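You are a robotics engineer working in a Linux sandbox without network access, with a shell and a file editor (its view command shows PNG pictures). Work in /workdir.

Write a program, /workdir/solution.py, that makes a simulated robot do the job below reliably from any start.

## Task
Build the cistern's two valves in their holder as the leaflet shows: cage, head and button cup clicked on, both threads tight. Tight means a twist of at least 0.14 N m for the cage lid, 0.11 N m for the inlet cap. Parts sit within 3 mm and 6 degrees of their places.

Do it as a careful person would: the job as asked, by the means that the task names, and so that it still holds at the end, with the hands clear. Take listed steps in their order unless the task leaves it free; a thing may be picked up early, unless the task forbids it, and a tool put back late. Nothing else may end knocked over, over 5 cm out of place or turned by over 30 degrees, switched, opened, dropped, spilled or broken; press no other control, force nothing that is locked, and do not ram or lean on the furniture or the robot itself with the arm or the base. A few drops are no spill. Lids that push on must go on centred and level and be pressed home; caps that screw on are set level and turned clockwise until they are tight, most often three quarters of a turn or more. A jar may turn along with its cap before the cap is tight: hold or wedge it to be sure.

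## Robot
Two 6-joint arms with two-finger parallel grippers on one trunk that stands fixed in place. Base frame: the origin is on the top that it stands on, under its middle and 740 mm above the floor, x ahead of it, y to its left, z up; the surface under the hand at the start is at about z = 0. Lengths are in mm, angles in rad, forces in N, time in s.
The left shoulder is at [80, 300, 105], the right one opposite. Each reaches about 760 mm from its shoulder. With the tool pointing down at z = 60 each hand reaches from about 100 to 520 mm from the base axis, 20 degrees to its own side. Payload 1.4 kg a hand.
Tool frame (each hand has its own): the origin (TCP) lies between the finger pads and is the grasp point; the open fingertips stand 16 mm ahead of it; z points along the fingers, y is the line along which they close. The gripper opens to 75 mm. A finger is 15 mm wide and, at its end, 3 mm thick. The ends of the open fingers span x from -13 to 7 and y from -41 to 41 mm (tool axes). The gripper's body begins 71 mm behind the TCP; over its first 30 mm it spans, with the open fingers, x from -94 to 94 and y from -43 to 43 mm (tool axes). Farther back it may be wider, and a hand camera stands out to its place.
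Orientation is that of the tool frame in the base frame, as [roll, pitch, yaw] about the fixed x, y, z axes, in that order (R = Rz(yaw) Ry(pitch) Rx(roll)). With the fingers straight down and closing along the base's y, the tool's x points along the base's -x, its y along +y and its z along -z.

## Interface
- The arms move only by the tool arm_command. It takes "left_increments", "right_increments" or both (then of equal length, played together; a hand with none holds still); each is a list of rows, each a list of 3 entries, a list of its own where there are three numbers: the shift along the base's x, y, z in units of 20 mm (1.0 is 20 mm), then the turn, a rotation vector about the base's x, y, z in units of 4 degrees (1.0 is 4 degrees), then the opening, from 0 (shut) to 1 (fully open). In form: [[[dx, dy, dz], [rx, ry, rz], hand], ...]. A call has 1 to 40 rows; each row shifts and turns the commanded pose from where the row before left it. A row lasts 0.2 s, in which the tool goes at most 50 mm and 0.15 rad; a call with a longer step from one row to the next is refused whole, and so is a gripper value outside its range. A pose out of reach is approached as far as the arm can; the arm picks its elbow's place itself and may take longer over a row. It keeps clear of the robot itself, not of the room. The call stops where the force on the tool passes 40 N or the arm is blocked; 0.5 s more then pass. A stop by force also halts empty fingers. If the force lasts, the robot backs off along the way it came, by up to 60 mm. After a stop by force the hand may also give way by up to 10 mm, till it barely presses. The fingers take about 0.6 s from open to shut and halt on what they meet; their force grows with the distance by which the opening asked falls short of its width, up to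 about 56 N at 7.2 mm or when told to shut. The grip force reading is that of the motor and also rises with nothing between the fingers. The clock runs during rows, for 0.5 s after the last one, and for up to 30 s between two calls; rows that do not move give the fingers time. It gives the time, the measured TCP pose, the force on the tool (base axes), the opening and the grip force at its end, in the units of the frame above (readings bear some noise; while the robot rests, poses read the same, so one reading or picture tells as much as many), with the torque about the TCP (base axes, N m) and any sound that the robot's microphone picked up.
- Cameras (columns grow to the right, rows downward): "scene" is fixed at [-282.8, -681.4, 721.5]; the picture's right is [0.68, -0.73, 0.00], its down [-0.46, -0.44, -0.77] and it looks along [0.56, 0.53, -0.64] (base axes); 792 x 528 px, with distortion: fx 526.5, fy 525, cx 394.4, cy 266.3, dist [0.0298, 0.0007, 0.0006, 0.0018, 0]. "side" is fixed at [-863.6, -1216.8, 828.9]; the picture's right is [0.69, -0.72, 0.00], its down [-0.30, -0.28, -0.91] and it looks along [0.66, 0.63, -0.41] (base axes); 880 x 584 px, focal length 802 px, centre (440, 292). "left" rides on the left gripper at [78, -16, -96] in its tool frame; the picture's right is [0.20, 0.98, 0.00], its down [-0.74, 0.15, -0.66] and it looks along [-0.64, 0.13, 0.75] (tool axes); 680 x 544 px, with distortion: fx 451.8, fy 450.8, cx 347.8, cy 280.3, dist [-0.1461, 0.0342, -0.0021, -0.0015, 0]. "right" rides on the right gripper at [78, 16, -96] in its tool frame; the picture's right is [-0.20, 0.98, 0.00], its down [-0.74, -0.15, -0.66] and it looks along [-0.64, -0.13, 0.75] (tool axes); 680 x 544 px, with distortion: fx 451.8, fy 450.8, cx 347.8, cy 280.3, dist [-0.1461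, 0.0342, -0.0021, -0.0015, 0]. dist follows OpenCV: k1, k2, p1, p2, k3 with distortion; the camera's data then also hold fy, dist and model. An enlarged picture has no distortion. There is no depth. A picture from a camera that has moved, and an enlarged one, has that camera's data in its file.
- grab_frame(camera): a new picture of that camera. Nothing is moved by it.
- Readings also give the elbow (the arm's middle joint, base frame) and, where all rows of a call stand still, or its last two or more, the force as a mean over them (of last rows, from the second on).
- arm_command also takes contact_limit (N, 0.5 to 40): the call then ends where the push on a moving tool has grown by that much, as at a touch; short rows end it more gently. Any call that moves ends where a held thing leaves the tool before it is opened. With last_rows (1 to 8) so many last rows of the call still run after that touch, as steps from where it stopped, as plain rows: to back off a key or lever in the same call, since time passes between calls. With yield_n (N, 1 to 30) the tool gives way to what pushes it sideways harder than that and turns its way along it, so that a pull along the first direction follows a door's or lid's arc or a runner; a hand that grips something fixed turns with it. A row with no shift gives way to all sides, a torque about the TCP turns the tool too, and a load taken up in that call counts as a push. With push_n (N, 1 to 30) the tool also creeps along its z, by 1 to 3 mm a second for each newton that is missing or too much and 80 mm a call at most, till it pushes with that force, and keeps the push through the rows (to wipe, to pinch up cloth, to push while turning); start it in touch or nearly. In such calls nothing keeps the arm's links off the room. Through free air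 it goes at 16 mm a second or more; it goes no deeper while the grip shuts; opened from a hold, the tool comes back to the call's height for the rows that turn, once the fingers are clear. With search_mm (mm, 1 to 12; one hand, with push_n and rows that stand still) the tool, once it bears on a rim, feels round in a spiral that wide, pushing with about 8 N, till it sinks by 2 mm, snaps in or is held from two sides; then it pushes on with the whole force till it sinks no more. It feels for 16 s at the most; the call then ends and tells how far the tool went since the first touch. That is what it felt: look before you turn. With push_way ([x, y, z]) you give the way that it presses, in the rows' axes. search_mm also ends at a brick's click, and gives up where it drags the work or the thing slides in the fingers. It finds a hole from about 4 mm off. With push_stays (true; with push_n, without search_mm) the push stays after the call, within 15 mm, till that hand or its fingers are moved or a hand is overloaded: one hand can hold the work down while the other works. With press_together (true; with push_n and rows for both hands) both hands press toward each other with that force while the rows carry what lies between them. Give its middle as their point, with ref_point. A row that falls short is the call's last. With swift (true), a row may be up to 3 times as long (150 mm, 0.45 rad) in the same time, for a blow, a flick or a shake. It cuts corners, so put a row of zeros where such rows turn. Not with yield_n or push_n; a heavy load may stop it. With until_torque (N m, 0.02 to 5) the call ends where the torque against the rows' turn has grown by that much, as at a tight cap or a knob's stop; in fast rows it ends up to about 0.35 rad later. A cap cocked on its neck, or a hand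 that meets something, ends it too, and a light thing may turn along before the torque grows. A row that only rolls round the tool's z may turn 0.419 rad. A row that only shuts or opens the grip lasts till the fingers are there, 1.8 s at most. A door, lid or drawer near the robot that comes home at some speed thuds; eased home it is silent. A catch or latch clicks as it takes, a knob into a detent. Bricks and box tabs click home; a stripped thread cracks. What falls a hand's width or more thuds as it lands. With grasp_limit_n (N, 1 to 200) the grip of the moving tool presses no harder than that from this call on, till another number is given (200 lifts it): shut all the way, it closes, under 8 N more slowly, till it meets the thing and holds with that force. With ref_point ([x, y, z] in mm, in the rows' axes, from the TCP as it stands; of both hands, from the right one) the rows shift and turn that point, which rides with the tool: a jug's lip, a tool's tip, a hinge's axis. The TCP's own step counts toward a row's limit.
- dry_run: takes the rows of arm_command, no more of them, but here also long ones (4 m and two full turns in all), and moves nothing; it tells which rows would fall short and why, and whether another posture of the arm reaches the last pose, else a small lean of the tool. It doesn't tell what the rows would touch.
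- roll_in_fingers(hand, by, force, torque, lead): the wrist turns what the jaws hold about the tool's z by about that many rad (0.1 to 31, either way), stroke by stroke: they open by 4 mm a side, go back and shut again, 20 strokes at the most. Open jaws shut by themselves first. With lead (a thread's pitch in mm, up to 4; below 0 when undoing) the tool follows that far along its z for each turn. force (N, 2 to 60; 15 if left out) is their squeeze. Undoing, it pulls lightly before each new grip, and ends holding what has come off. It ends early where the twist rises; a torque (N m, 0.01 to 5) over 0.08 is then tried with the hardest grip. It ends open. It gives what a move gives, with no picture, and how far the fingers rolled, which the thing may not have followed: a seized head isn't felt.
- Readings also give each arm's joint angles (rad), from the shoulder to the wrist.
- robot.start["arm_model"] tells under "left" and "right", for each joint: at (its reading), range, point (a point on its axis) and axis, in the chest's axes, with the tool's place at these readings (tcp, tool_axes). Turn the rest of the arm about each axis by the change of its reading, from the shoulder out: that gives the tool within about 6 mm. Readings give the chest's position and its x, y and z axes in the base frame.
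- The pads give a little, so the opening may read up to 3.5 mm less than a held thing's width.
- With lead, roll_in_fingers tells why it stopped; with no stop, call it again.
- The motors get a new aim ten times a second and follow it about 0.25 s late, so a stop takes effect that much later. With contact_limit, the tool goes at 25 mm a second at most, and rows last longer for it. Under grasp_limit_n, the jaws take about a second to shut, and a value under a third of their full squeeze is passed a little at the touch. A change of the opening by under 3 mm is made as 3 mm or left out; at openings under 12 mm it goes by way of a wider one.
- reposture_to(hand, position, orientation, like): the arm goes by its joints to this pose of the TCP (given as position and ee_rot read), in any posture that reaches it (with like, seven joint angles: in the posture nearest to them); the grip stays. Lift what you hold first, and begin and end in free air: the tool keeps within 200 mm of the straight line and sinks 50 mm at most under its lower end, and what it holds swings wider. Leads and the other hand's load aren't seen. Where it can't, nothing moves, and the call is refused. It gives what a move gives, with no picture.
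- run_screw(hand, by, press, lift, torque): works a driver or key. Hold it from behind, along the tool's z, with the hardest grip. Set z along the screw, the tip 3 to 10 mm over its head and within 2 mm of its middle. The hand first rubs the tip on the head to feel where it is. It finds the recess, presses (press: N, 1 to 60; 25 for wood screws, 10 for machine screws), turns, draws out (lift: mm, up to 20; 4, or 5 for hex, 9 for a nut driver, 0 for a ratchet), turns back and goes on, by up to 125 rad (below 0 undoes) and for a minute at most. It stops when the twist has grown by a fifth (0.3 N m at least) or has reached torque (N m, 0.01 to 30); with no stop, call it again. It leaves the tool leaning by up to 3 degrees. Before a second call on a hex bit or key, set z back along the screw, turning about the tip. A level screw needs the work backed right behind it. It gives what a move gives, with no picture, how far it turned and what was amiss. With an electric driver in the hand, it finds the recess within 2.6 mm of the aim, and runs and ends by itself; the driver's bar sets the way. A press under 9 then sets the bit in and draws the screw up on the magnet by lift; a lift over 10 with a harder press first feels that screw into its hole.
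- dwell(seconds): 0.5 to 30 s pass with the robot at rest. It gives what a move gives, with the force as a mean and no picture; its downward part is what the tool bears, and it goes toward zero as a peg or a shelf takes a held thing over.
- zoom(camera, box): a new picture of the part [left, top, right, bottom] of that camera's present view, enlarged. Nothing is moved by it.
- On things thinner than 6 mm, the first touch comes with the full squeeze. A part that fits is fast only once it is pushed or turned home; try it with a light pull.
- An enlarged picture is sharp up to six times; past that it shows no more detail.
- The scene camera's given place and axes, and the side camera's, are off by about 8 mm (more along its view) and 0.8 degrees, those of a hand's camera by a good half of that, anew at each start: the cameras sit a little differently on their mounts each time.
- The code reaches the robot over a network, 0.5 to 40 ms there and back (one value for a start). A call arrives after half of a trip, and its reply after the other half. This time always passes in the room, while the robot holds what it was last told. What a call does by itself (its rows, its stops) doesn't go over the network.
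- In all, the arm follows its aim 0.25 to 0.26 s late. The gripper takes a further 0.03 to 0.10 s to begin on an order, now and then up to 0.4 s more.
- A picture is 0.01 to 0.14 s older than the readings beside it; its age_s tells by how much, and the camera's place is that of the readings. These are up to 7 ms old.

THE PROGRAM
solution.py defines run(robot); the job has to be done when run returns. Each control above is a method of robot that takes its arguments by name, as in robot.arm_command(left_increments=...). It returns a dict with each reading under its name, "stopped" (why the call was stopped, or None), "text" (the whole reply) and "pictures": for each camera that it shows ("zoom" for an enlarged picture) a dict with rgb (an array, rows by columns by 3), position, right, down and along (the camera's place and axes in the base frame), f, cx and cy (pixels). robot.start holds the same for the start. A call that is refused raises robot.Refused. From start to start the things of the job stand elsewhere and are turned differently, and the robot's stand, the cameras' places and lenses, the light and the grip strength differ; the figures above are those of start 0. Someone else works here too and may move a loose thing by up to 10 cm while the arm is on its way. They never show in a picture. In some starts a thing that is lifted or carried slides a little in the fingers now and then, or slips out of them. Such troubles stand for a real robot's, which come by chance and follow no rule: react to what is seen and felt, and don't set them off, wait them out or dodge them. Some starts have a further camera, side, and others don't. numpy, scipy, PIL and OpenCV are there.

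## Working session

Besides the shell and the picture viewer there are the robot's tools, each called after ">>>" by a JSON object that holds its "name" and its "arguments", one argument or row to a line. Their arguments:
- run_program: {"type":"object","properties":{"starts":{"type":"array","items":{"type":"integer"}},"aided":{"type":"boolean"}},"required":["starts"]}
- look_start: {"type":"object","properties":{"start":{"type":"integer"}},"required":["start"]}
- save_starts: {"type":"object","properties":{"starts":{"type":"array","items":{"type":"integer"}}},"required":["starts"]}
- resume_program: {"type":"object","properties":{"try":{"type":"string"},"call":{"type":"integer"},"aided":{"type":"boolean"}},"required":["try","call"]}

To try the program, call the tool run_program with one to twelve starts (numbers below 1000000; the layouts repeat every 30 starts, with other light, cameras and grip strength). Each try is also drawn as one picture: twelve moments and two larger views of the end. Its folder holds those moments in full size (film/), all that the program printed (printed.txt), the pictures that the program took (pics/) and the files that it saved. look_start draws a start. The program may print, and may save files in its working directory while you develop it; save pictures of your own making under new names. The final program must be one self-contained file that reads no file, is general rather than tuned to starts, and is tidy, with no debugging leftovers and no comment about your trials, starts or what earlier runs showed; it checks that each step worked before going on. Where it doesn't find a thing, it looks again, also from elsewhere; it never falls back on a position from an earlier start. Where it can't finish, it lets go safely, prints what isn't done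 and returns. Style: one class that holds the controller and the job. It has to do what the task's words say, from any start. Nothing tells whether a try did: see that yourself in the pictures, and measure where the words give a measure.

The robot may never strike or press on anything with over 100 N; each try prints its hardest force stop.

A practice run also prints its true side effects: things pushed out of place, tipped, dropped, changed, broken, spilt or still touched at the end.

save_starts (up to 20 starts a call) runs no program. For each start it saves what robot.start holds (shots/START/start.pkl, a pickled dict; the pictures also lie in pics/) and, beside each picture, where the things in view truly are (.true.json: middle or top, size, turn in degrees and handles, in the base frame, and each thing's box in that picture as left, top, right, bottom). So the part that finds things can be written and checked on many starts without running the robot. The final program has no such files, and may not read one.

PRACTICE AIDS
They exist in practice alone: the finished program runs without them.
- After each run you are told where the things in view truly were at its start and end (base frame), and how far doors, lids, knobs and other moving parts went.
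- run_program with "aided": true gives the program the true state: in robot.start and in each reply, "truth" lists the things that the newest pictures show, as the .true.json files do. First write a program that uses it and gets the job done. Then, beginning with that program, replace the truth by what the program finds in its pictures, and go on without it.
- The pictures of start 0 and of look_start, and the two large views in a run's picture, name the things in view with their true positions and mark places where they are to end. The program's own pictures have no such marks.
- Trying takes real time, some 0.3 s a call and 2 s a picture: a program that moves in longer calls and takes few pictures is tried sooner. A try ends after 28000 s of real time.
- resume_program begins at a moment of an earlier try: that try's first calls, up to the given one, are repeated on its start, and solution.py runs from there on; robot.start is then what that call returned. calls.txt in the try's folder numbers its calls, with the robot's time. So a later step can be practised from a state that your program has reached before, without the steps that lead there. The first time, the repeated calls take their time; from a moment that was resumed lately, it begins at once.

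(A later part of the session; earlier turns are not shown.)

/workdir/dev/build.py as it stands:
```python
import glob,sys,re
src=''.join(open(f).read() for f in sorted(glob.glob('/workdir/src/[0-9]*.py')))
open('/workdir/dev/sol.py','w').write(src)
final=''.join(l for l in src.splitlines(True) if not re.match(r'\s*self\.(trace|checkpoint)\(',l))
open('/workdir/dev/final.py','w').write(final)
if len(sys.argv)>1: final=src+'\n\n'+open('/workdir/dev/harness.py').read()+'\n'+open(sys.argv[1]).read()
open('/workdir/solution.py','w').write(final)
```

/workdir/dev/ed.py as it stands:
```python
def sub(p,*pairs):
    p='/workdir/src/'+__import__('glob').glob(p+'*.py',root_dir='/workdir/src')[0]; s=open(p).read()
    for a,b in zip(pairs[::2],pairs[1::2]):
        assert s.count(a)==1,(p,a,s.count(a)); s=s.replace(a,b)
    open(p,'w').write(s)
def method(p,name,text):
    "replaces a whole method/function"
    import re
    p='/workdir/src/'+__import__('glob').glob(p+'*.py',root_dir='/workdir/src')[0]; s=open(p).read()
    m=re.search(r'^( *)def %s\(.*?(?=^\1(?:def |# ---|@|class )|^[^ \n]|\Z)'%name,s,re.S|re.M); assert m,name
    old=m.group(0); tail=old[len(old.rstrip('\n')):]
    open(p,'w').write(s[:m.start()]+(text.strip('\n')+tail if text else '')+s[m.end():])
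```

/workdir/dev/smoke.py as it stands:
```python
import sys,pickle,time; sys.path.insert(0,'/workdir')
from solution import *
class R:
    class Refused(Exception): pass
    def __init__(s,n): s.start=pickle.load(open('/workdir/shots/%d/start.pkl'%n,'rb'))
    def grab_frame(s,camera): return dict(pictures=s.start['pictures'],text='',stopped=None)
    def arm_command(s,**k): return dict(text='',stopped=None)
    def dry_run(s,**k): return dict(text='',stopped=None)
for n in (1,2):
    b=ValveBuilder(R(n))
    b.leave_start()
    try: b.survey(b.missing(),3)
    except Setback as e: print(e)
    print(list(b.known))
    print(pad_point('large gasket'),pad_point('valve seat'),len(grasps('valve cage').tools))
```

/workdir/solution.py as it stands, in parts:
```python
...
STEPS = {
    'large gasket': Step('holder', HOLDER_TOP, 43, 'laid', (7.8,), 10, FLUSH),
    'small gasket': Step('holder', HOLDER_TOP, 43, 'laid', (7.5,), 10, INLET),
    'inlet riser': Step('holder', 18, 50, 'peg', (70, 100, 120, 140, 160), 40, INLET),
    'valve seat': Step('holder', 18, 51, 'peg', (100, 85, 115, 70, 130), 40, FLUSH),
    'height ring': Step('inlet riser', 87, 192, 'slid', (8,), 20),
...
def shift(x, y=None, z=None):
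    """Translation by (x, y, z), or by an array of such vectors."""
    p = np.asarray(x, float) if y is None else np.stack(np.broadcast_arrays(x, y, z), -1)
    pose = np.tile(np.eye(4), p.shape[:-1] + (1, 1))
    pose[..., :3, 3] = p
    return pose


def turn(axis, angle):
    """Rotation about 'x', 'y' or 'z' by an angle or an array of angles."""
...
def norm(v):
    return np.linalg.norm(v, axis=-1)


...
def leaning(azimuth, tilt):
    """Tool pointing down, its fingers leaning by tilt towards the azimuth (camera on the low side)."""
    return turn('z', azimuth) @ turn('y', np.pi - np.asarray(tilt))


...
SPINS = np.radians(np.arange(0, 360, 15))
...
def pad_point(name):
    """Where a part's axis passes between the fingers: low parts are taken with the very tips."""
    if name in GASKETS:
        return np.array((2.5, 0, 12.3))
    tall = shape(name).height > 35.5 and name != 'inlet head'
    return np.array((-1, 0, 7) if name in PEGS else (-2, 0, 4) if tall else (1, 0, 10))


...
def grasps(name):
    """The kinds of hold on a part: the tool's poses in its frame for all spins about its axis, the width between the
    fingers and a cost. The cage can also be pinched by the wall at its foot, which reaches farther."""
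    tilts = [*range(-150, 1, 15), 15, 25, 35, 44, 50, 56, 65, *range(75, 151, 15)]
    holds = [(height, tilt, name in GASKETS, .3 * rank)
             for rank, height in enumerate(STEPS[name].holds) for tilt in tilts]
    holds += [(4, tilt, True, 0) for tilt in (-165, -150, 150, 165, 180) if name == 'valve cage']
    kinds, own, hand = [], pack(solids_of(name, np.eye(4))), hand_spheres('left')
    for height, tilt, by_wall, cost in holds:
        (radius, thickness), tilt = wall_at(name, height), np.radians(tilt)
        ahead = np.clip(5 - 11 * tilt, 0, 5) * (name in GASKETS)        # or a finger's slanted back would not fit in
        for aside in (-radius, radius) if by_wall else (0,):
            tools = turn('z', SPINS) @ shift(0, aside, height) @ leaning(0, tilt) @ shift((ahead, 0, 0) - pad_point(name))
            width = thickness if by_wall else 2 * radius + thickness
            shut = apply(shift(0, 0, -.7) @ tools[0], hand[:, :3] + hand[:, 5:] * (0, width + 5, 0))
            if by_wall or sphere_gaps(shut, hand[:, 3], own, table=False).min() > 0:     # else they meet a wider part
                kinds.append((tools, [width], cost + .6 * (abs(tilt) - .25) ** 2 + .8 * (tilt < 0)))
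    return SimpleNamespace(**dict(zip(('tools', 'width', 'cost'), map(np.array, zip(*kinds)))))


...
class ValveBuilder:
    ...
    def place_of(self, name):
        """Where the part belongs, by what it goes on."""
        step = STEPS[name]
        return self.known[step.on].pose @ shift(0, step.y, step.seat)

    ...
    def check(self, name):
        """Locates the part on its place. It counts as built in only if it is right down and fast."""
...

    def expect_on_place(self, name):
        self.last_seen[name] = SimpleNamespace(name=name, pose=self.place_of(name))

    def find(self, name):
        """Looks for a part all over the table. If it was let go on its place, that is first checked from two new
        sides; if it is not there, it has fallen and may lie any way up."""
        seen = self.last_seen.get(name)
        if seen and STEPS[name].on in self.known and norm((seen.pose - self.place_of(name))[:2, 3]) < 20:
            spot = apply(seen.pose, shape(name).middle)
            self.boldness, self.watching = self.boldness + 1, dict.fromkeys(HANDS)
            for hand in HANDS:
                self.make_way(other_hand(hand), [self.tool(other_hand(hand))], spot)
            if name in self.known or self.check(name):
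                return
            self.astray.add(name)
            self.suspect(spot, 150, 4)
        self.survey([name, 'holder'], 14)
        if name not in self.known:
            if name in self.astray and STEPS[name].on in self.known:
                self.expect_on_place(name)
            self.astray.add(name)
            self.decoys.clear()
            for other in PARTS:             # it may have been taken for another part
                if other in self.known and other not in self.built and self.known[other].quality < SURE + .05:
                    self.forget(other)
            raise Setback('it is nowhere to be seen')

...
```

```bash
cd /workdir; cat src/1_base.py
```

```text
"""Builds the cistern's inlet valve and flush valve in their holder.

The hand cameras fit shape models to everything on the table. The same sightings calibrate the arms, whose
readings are a few degrees off. Each part is then picked up, measured in the fingers, set on its place and
checked, in the leaflet's order. Lengths are in mm, angles in rad and poses are 4 x 4 matrices.
"""
import re
from contextlib import suppress
from functools import lru_cache
from itertools import islice, product
from types import SimpleNamespace
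from typing import NamedTuple

import cv2
import numpy as np
from scipy import sparse
from scipy.sparse.linalg import spsolve
from scipy.spatial.transform import Rotation

cv2.setNumThreads(1)

# ---------------------------------------------------------------- the robot

HANDS = ('left', 'right')
ARM_BASE = {'left': (60, 300, 0), 'right': (60, -300, 0)}
UPPER_ARM, FOREARM, ELBOW_BEND, WRIST, HAND_LENGTH, TCP_OFFSET = 264, 252.24, .2402, 74, 166.3, 44
JOINT_MIN = np.array([-2.58, -1.535, .3, -1.535, -1.535, -2.059])
JOINT_MAX = np.array([2.58, 2.059, 3.054, 1.535, 1.535, 2.059])
# Expected size of an arm's errors: joint offsets, tilt and shift of its base and of its tool, sag of 4 joints.
ARM_ERRORS = np.array([.025] * 6 + [.02, .02, 5, 5, 5] + [.006, .006, 2, 2, 2] + [.001, .001, .006, .006])
VARIED = .01 * np.r_[[0 * ARM_ERRORS], np.diag(ARM_ERRORS)]     # these unchanged, then each changed a little
PLAY = np.array([.003] * 3 + [.6] * 3)      # what remains of the tool's pose error once these are known
STIFFNESS = np.array([80, 80, 80, 10, 10, 10])   # of the joints, N m / rad
FRICTION = np.array([.002, .003, .0035, .003, .003, .0035])     # how far a moving joint trails its aim
FULL_OPENING = 75
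# Cross sections of a finger: z, front x, back x, and the inner and outer y beyond half the opening.
FINGER = np.array([[14.35, 4.94, -5.77, 0, 2.92], [.85, 4.98, -18.2, .04, 5.25], [-13.4, 5.33, -31, .9, 7.7],
                   [-50.5, 5.13, -66.8, 3.55, 23.45], [-57.3, 3.8, -95, 3.24, 24.45]])
BODY_ROW = 470                              # below this row a hand camera sees its own gripper

# ---------------------------------------------------------------- the things


def sleeve(inner, outer, height, chamfer, lead=1.5):
    """The half cross section of a ring that is alike at both ends."""
    foot = [(inner, lead), (inner + lead, 0), (outer - chamfer, 0), (outer, chamfer)]
    return foot + [(r, height - z) for r, z in foot[::-1]]


# Round parts: colour and half cross section (radius, height), standing the way they are built in.
PARTS = {
    'large gasket': ('black', sleeve(21, 28, 11, 1.2)),
    'small gasket': ('black', sleeve(12, 20, 10, 1.2)),
    'inlet riser': ('grey', [(0, 22), (10, 22), (11.5, 23.5), (11.5, 32), (19.6, 32), (19.6, 37.1), (13.1, 37.1),
                             (13.1, 87.1), (10.5, 87.1), (10.5, 190), (8.5, 192), (0, 192)]),
    'valve seat': ('white', [(0, 22), (18.9, 22), (20.4, 23.5), (20.4, 33.3), (28, 33.3), (28, 40.6), (23.4, 40.6),
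                             (23.4, 49.6), (22, 51), (5.1, 51), (5.1, 150.8), (2.9, 153), (0, 153)]),
    'height ring': ('red', [(12.2, 0), (16.9, 0), (16.9, 14), (12.2, 14), (10.9, 12.7), (10.9, 1.3)]),
    'flush seal': ('red', [(5.6, 1.1), (6.7, 0), (21, 0), (21, 3.8), (9.3, 3.8), (9.3, 16), (6.4, 16), (5.6, 15.2)]),
    'lift tube': ('grey', [(5.5, 1.3), (6.8, 0), (17, 0), (17, 3.6), (11, 3.6), (11, 84.7), (9.7, 86), (6.3, 86),
                           (5.5, 85.2)]),
    'inlet float': ('blue', sleeve(11.3, 27, 48, 2.5, 1.8)),
    'flush float': ('yellow', sleeve(11.6, 21.5, 36, 1.5)),
    'inlet head': ('white', [(0, 19), (11, 19), (11, 1.3), (12.3, 0), (16, 0), (16, 20), (21, 20), (21, 26), (18, 26),
                             (18, 37), (17, 38), (14.8, 38), (14.8, 25), (0, 25)]),
    'valve cage': ('white', [(24.1, 1.4), (25.5, 0), (28, 0), (28, 106), (24, 106), (24, 119), (23, 120), (20, 120),
                             (20, 104), (24.1, 104)]),
    'inlet diaphragm': ('orange', [(0, 0), (12.4, 0), (13.4, 1), (13.4, 4.2), (6, 4.2), (6, 25.6), (4.9, 26.7),
                                   (0, 26.7)]),
    'inlet cap': ('grey', [(0, 27), (7, 27), (7, 12.8), (18.5, 12.8), (18.5, 1.2), (19.7, 0), (22.5, 0), (22.5, 15),
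                           (11, 15), (11, 28.6), (9.6, 30), (0, 30)]),
    'cage lid': ('blue', [(9, 12.6), (24.5, 12.6), (24.5, 1), (25.5, 0), (28, 0), (28, 15.5), (13, 15.5), (13, 26.8),
                          (11.8, 28), (9, 28)]),
    'button cup': ('chrome', [(0, 13), (13.5, 13), (13.5, 1.2), (14.7, 0), (16.8, 0), (16.8, 14), (25, 14), (25, 27),
                              (22.8, 27), (21.6, 25.8), (21.6, 15.1), (0, 15.1)]),
    'full flush ring': ('chrome', sleeve(9.4, 21, 22, 1.3, 1.3)),
    'half flush stud': ('green', [(0, 0), (7.5, 0), (8.9, 1.4), (8.9, 29.6), (7.5, 31), (0, 31)]),
}
PEGS = {'inlet riser': 7.5, 'valve seat': 12.8}     # half side of the square peg under the part
PEG_LENGTH = 22
SOFT = ('flush seal', 'inlet diaphragm')            # squashed by the fingers
GASKETS = ('large gasket', 'small gasket')          # soft rings, taken by their wall
TOPPLE = {'inlet head': 1.9, 'button cup': 1.75}    # tilts from which these settle on their side
THIN = 5                                            # a wall that thin can be pinched at any slant
HOLDER_TOP, BLOCK_TOP = 40, 26
FLUSH, INLET = 68, -68                              # the sockets along the holder, whose x axis points to the leaflet
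BLOCKS = {'flush block': 14, 'inlet block': 8.5}    # spare stands beside the holder: half side of the socket
LEAFLET_WIDTH, LEAFLET_HEIGHT, LEAFLET_LEAN = 425, 305, .54


class Step(NamedTuple):
    on: str             # what the part goes on
    seat: float         # the height of its foot there, once it is home
    entry: float        # the height at which the two first meet
    joint: str          # laid, peg, slid, tight, click or thread
    holds: tuple        # the heights at which the fingers may take it
    force: float        # their squeeze
    y: float = 0

    @property
    def rise(self):
        return self.entry - self.seat


# The leaflet's steps in their order.
STEPS = {
    'large gasket': Step('holder', HOLDER_TOP, 43, 'laid', (7.8,), 10, FLUSH),
    'small gasket': Step('holder', HOLDER_TOP, 43, 'laid', (7.5,), 10, INLET),
    'inlet riser': Step('holder', 18, 50, 'peg', (70, 100, 120, 140, 160), 40, INLET),
    'valve seat': Step('holder', 18, 51, 'peg', (100, 85, 115, 70, 130), 40, FLUSH),
    'height ring': Step('inlet riser', 87, 192, 'slid', (8,), 20),
    'flush seal': Step('valve seat', 51, 153, 'tight', (12, 14), 5),
    'lift tube': Step('valve seat', 67, 153, 'slid', (45, 60, 72), 25),
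    'inlet float': Step('inlet riser', 101, 192, 'slid', (28, 38), 20),
    'flush float': Step('lift tube', 3.6, 86, 'slid', (20, 28), 20),
    'inlet head': Step('inlet riser', 173.7, 192, 'click', (23, 33.5), 45),
    'valve cage': Step('valve seat', 41, 153, 'click', (75, 90, 60), 45),
    'inlet diaphragm': Step('inlet head', 25.7, 38, 'laid', (21,), 8),
    'inlet cap': Step('inlet head', 26.5, 52.4, 'thread', (8, 22.5), 17),
    'cage lid': Step('valve cage', 107.4, 120, 'thread', (8, 22.5), 17),
    'button cup': Step('cage lid', 15.5, 28, 'click', (19,), 45),
    'full flush ring': Step('button cup', 15.1, 27, 'laid', (19, 11), 20),
    'half flush stud': Step('full flush ring', 0, 22, 'laid', (28, 16), 15),
}

PERCH = 4                                           # the seal is first set this far down on its rod
FIRM = 40                                           # the squeeze on the seal once the rod is through it
TIGHT = {'inlet cap': .11, 'cage lid': .14}         # the twist that is asked for, N m
SETBACKS = 16                                       # a step is given up after more than these
FREE_TWIST = .08                                    # what is felt as a rule while a cap runs free

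# Hues as log(red / green) and log(blue / green), both taken relative to the table.
HUES = {'table': (0, 0), 'plain': (.28, -.01), 'wood': (.52, -.36), 'red': (1.28, -.01), 'orange': (.84, -.86),
        'yellow': (.46, -1.28), 'green': (-.5, -.5), 'blue': (-.35, .47)}
TABLE_HUE = (-.29, -.04, 4.7)
BRIGHTNESS = {'black': (-9, -.3), 'grey': (-1.05, .7), 'white': (-.6, 9), 'chrome': (-9, 9)}
# The quality of a fit beyond doubt, of a new thing's, of a known one's, and of one that speaks against the thing.
SURE, FOUND, TRACKED, DOUBTED = .72, .6, .5, .35
# How far a thing may be from the pose that it is noted at: turns and shifts about x (where its top points), y and z.
STANDING = (.003, .003, 10, 100, 100, .2)
ON_PEG = (.1, .1, 10, 100, 100, .8)
LYING = (1, .03, 10, 100, 100, 1.5)
LOOSE = (.3, .2, 10, 100, 100, 10)
BUILT_IN = (.06, .06, .1, 2, 2, 2)
SETTLED = (.008, .008, .03, .8, .8, .5)
IN_HAND = (.012, .05, .08, 2, .5, 2)        # y along the fingers' closing line, z along the part

CELLS = np.mgrid[0:860:25, -850:851:25, 8:9].reshape(3, -1).T.astype(float)        # the table as it is searched

# ---------------------------------------------------------------- poses


def shift(x, y=None, z=None):
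    """Translation by (x, y, z), or by an array of such vectors."""
    p = np.asarray(x, float) if y is None else np.stack(np.broadcast_arrays(x, y, z), -1)
    pose = np.tile(np.eye(4), p.shape[:-1] + (1, 1))
    pose[..., :3, 3] = p
    return pose


def turn(axis, angle):
    """Rotation about 'x', 'y' or 'z' by an angle or an array of angles."""
    i, j = {'x': (1, 2), 'y': (2, 0), 'z': (0, 1)}[axis]
    pose = np.tile(np.eye(4), np.shape(angle) + (1, 1))
    pose[..., i, i] = pose[..., j, j] = np.cos(angle)
    pose[..., j, i] = np.sin(angle)
    pose[..., i, j] = -pose[..., j, i]
    return pose


def twist(e):
    """Pose from a rotation vector and a shift."""
    e = np.asarray(e, float)
    pose = shift(e[..., 3:])
    pose[..., :3, :3] = Rotation.from_rotvec(e[..., :3].reshape(-1, 3)).as_matrix().reshape(e.shape[:-1] + (3, 3))
    return pose


def change(a, b):
    """Turn and shift, in base axes, that take pose a to pose b."""
    spin = b[..., :3, :3] @ np.swapaxes(a[..., :3, :3], -1, -2)
    spin = Rotation.from_matrix(spin.reshape(-1, 3, 3)).as_rotvec().reshape(spin.shape[:-1])
    return np.concatenate([spin, b[..., :3, 3] - a[..., :3, 3]], -1)


def changed(pose, e):
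    """The pose after a turn about its own origin and a shift, both in base axes."""
    out = twist(e) @ pose
    out[..., :3, 3] = pose[..., :3, 3] + np.asarray(e)[..., 3:]
    return out


def unspun(pose, like):
    """The pose turned about its own z axis to be as like the other as it can."""
    d = inverse(like) @ pose
    return pose @ turn('z', np.arctan2(d[..., 0, 1] - d[..., 1, 0], d[..., 0, 0] + d[..., 1, 1]))


def heading(pose):
    """The turn about the vertical that takes x to where the pose's z axis points."""
    return turn('z', np.arctan2(pose[..., 1, 2], pose[..., 0, 2]))


def inverse(pose):
    return np.linalg.inv(pose)


def apply(pose, points):
    points = np.asarray(points, float)
    if points.ndim == 1:
        return pose[..., :3, :3] @ points + pose[..., :3, 3]
    return points @ np.swapaxes(pose[..., :3, :3], -1, -2) + pose[..., None, :3, 3]


def adjoint(pose):
    """Carries a small twist from the frame 'pose' into the frame that 'pose' is given in."""
    out = np.zeros(pose.shape[:-2] + (6, 6))
    out[..., :3, :3] = out[..., 3:, 3:] = pose[..., :3, :3]
    out[..., 3:, :3] = np.cross(pose[..., :3, 3:], pose[..., :3, :3], axis=-2)
    return out


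def norm(v):
    return np.linalg.norm(v, axis=-1)


def unit(v):
    return v / (norm(v)[..., None] + 1e-12)


def wrap(angle, period=2 * np.pi):
    return (angle + period / 2) % period - period / 2


def leaning(azimuth, tilt):
    """Tool pointing down, its fingers leaning by tilt towards the azimuth (camera on the low side)."""
    return turn('z', azimuth) @ turn('y', np.pi - np.asarray(tilt))


def increments(poses, openings):
    """The rows that take the tool through the poses."""
    return [[(step[3:] / 20).tolist(), (np.degrees(step[:3]) / 4).tolist(), float(opening / FULL_OPENING)]
            for step, opening in zip(change(poses[:-1], poses[1:]), np.broadcast_to(openings, len(poses) - 1))]


# ---------------------------------------------------------------- arm kinematics

def other_hand(hand):
    return HANDS[1 - HANDS.index(hand)]


def links(hand, q):
    """Frames at the shoulder, elbow, two wrist joints and the tool for joint angles q."""
    q = np.moveaxis(q, -1, 0)
    shoulder = shift(ARM_BASE[hand]) @ turn('z', q[0]) @ shift(20, 0, 105) @ turn('y', q[1])
    elbow = shoulder @ shift(0, 0, UPPER_ARM) @ turn('y', q[2] - ELBOW_BEND)
    pitch = elbow @ shift(0, 0, FOREARM) @ turn('y', q[3] + ELBOW_BEND)
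    yaw = pitch @ shift(0, 0, WRIST) @ turn('x', q[4])
    return shoulder, elbow, pitch, yaw, yaw @ turn('z', q[5]) @ shift(TCP_OFFSET, 0, HAND_LENGTH)


def forward(hand, q):
    return links(hand, q)[-1]


def joints(hand, pose):
    """Joint angles for tool poses; poses out of reach give a straight elbow, which is out of range."""
    x, y, z = np.moveaxis(apply(pose, (-TCP_OFFSET, 0, -HAND_LENGTH)) - ARM_BASE[hand], -1, 0)
    base = np.arctan2(y, x)
    m = turn('z', -base) @ pose
    pitch = np.arctan2(m[..., 0, 2], m[..., 2, 2]) % (2 * np.pi)
    out, up = np.hypot(x, y) - 20 - WRIST * np.sin(pitch), z - 105 - WRIST * np.cos(pitch)
    bend = np.arccos(np.clip((out ** 2 + up ** 2 - UPPER_ARM ** 2 - FOREARM ** 2) / (2 * UPPER_ARM * FOREARM), -1, 1))
    lift = np.arctan2(out, up) - np.arctan2(FOREARM * np.sin(bend), UPPER_ARM + FOREARM * np.cos(bend))
    return np.stack([base, lift, bend + ELBOW_BEND, pitch - lift - bend - ELBOW_BEND,
                     -np.arcsin(np.clip(m[..., 1, 2], -1, 1)), np.arctan2(m[..., 1, 0], m[..., 1, 1])], -1)


def joint_margin(q):
    """How far the joints are from their ends. An elbow that is nearly straight has little reach left."""
    return np.minimum(np.minimum(q - JOINT_MIN, JOINT_MAX - q).min(-1), 1.3 * (q[..., 2] - ELBOW_BEND) ** 2 - .005)


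def within_range(hand, q):
    """The posture with all joints in range whose tool pose is the nearest, and how far off that is."""
    goal, weights = forward(hand, q), np.array([120] * 3 + [1] * 3)
    low, high = JOINT_MIN + .012, JOINT_MAX - .012
    for _ in range(4):
        q = np.clip(q, low, high)
        pose = forward(hand, q)
        slopes = change(pose, forward(hand, q + 1e-4 * np.eye(6))) * weights / 1e-4 * ((q > low) & (q < high))[:, None]
        q = q + np.linalg.solve(slopes @ slopes.T + 10 * np.eye(6), slopes @ (change(pose, goal) * weights))
    q = np.clip(q, low, high)
    return q, norm(change(forward(hand, q), goal) * weights)


def joint_errors(q, errors):
    """How far the joints truly are from their readings: an offset, and sag under the weight they carry."""
    upper, fore, pitch = q[..., 1], q[..., 1] + q[..., 2] - ELBOW_BEND, q[..., 1:4].sum(-1)
    wrist = np.sin(pitch) * (.9 + .57 * np.cos(q[..., 4]))
    elbow = wrist + 4.85 * np.sin(fore)
    zero = 0 * wrist
    shoulder, sideways = elbow + 8.25 * np.sin(upper), .57 * np.cos(pitch) * np.sin(q[..., 4])
    load = np.stack([zero, shoulder, elbow, wrist, sideways, zero], -1)
    return errors[..., :6] + load * errors[..., [16, 16, 17, 18, 19, 19]]


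def mount_errors(hand, errors):
    """Where the arm's base and its tool truly are, relative to where they should be."""
    def pose(e):
        return twist(np.insert(e, 2, 0, axis=-1))
    return shift(ARM_BASE[hand]) @ pose(errors[..., 6:11]) @ inverse(shift(ARM_BASE[hand])), pose(errors[..., 11:16])


def true_links(hand, q, errors):
    base, tool = mount_errors(hand, errors)
    *frames, last = links(hand, q + joint_errors(q, errors))
    return [base @ frame for frame in (*frames, last @ tool)]


def true_pose(hand, q, errors):
    return true_links(hand, q, errors)[-1]


def bend(hand, q, force, point=(0, 0, 0)):
    """How far the joints' aims must pass q for that point of the tool to press with the force."""
    nudged = forward(hand, q[..., None, :] + 1e-3 * np.eye(6))
    return (apply(nudged, point) - apply(forward(hand, q), point)[..., None, :]) @ force / STIFFNESS


def stretch(hand, q, force):
    """How far the tool's aim lies from the tool while that presses down with the force."""
    return norm((forward(hand, q + bend(hand, q, (0, 0, -force))) - forward(hand, q))[..., :3, 3])


def true_joints(hand, pose, errors):
    """The joint readings at which the tool truly is at the pose."""
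    base, tool = mount_errors(hand, errors)
    q = joints(hand, inverse(base) @ pose @ inverse(tool))
    return q - joint_errors(q - errors[:6], errors)
```

```bash
cd /workdir/dev; export OMP_NUM_THREADS=1; python - <<'EOF'
from ed import *
sub('3',"""            tools = turn('z', SPINS) @ shift(0, aside, height) @ leaning(0, tilt) @ shift((ahead, 0, 0) - pad_point(name))
""","""            pads = turn('z', SPINS) @ shift(0, aside, height) @ leaning(0, tilt)
            tools = pads @ shift((ahead, 0, 0) - pad_point(name))
""")
sub('7',"""        if seen and STEPS[name].on in self.known and norm((seen.pose - self.place_of(name))[:2, 3]) < 20:
""","""        if seen and STEPS[name].on in self.known and self.is_over_place(seen):
""","""            if name in self.known or self.check(name):
                return
            self.astray""","""            if name in self.known and self.is_over_place(self.known[name]):
                self.last_seen[name] = self.known.pop(name)
            if name in self.known or self.check(name):
                return
            self.astray""",
"""    def expect_on_place(self, name):""","""    def is_over_place(self, thing):
        return norm((thing.pose - self.place_of(thing.name))[:2, 3]) < 20

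    def expect_on_place(self, name):""")
EOF
python build.py; awk 'length>120' ../solution.py; python smoke.py; wc ../solution.py
```

```text
['cage lid', 'full flush ring']
[ 2.5  0.  12.3] [-1  0  7] 74
['half flush stud', 'height ring']
[ 2.5  0.  12.3] [-1  0  7] 74
  2477  17553 139443 ../solution.py
```

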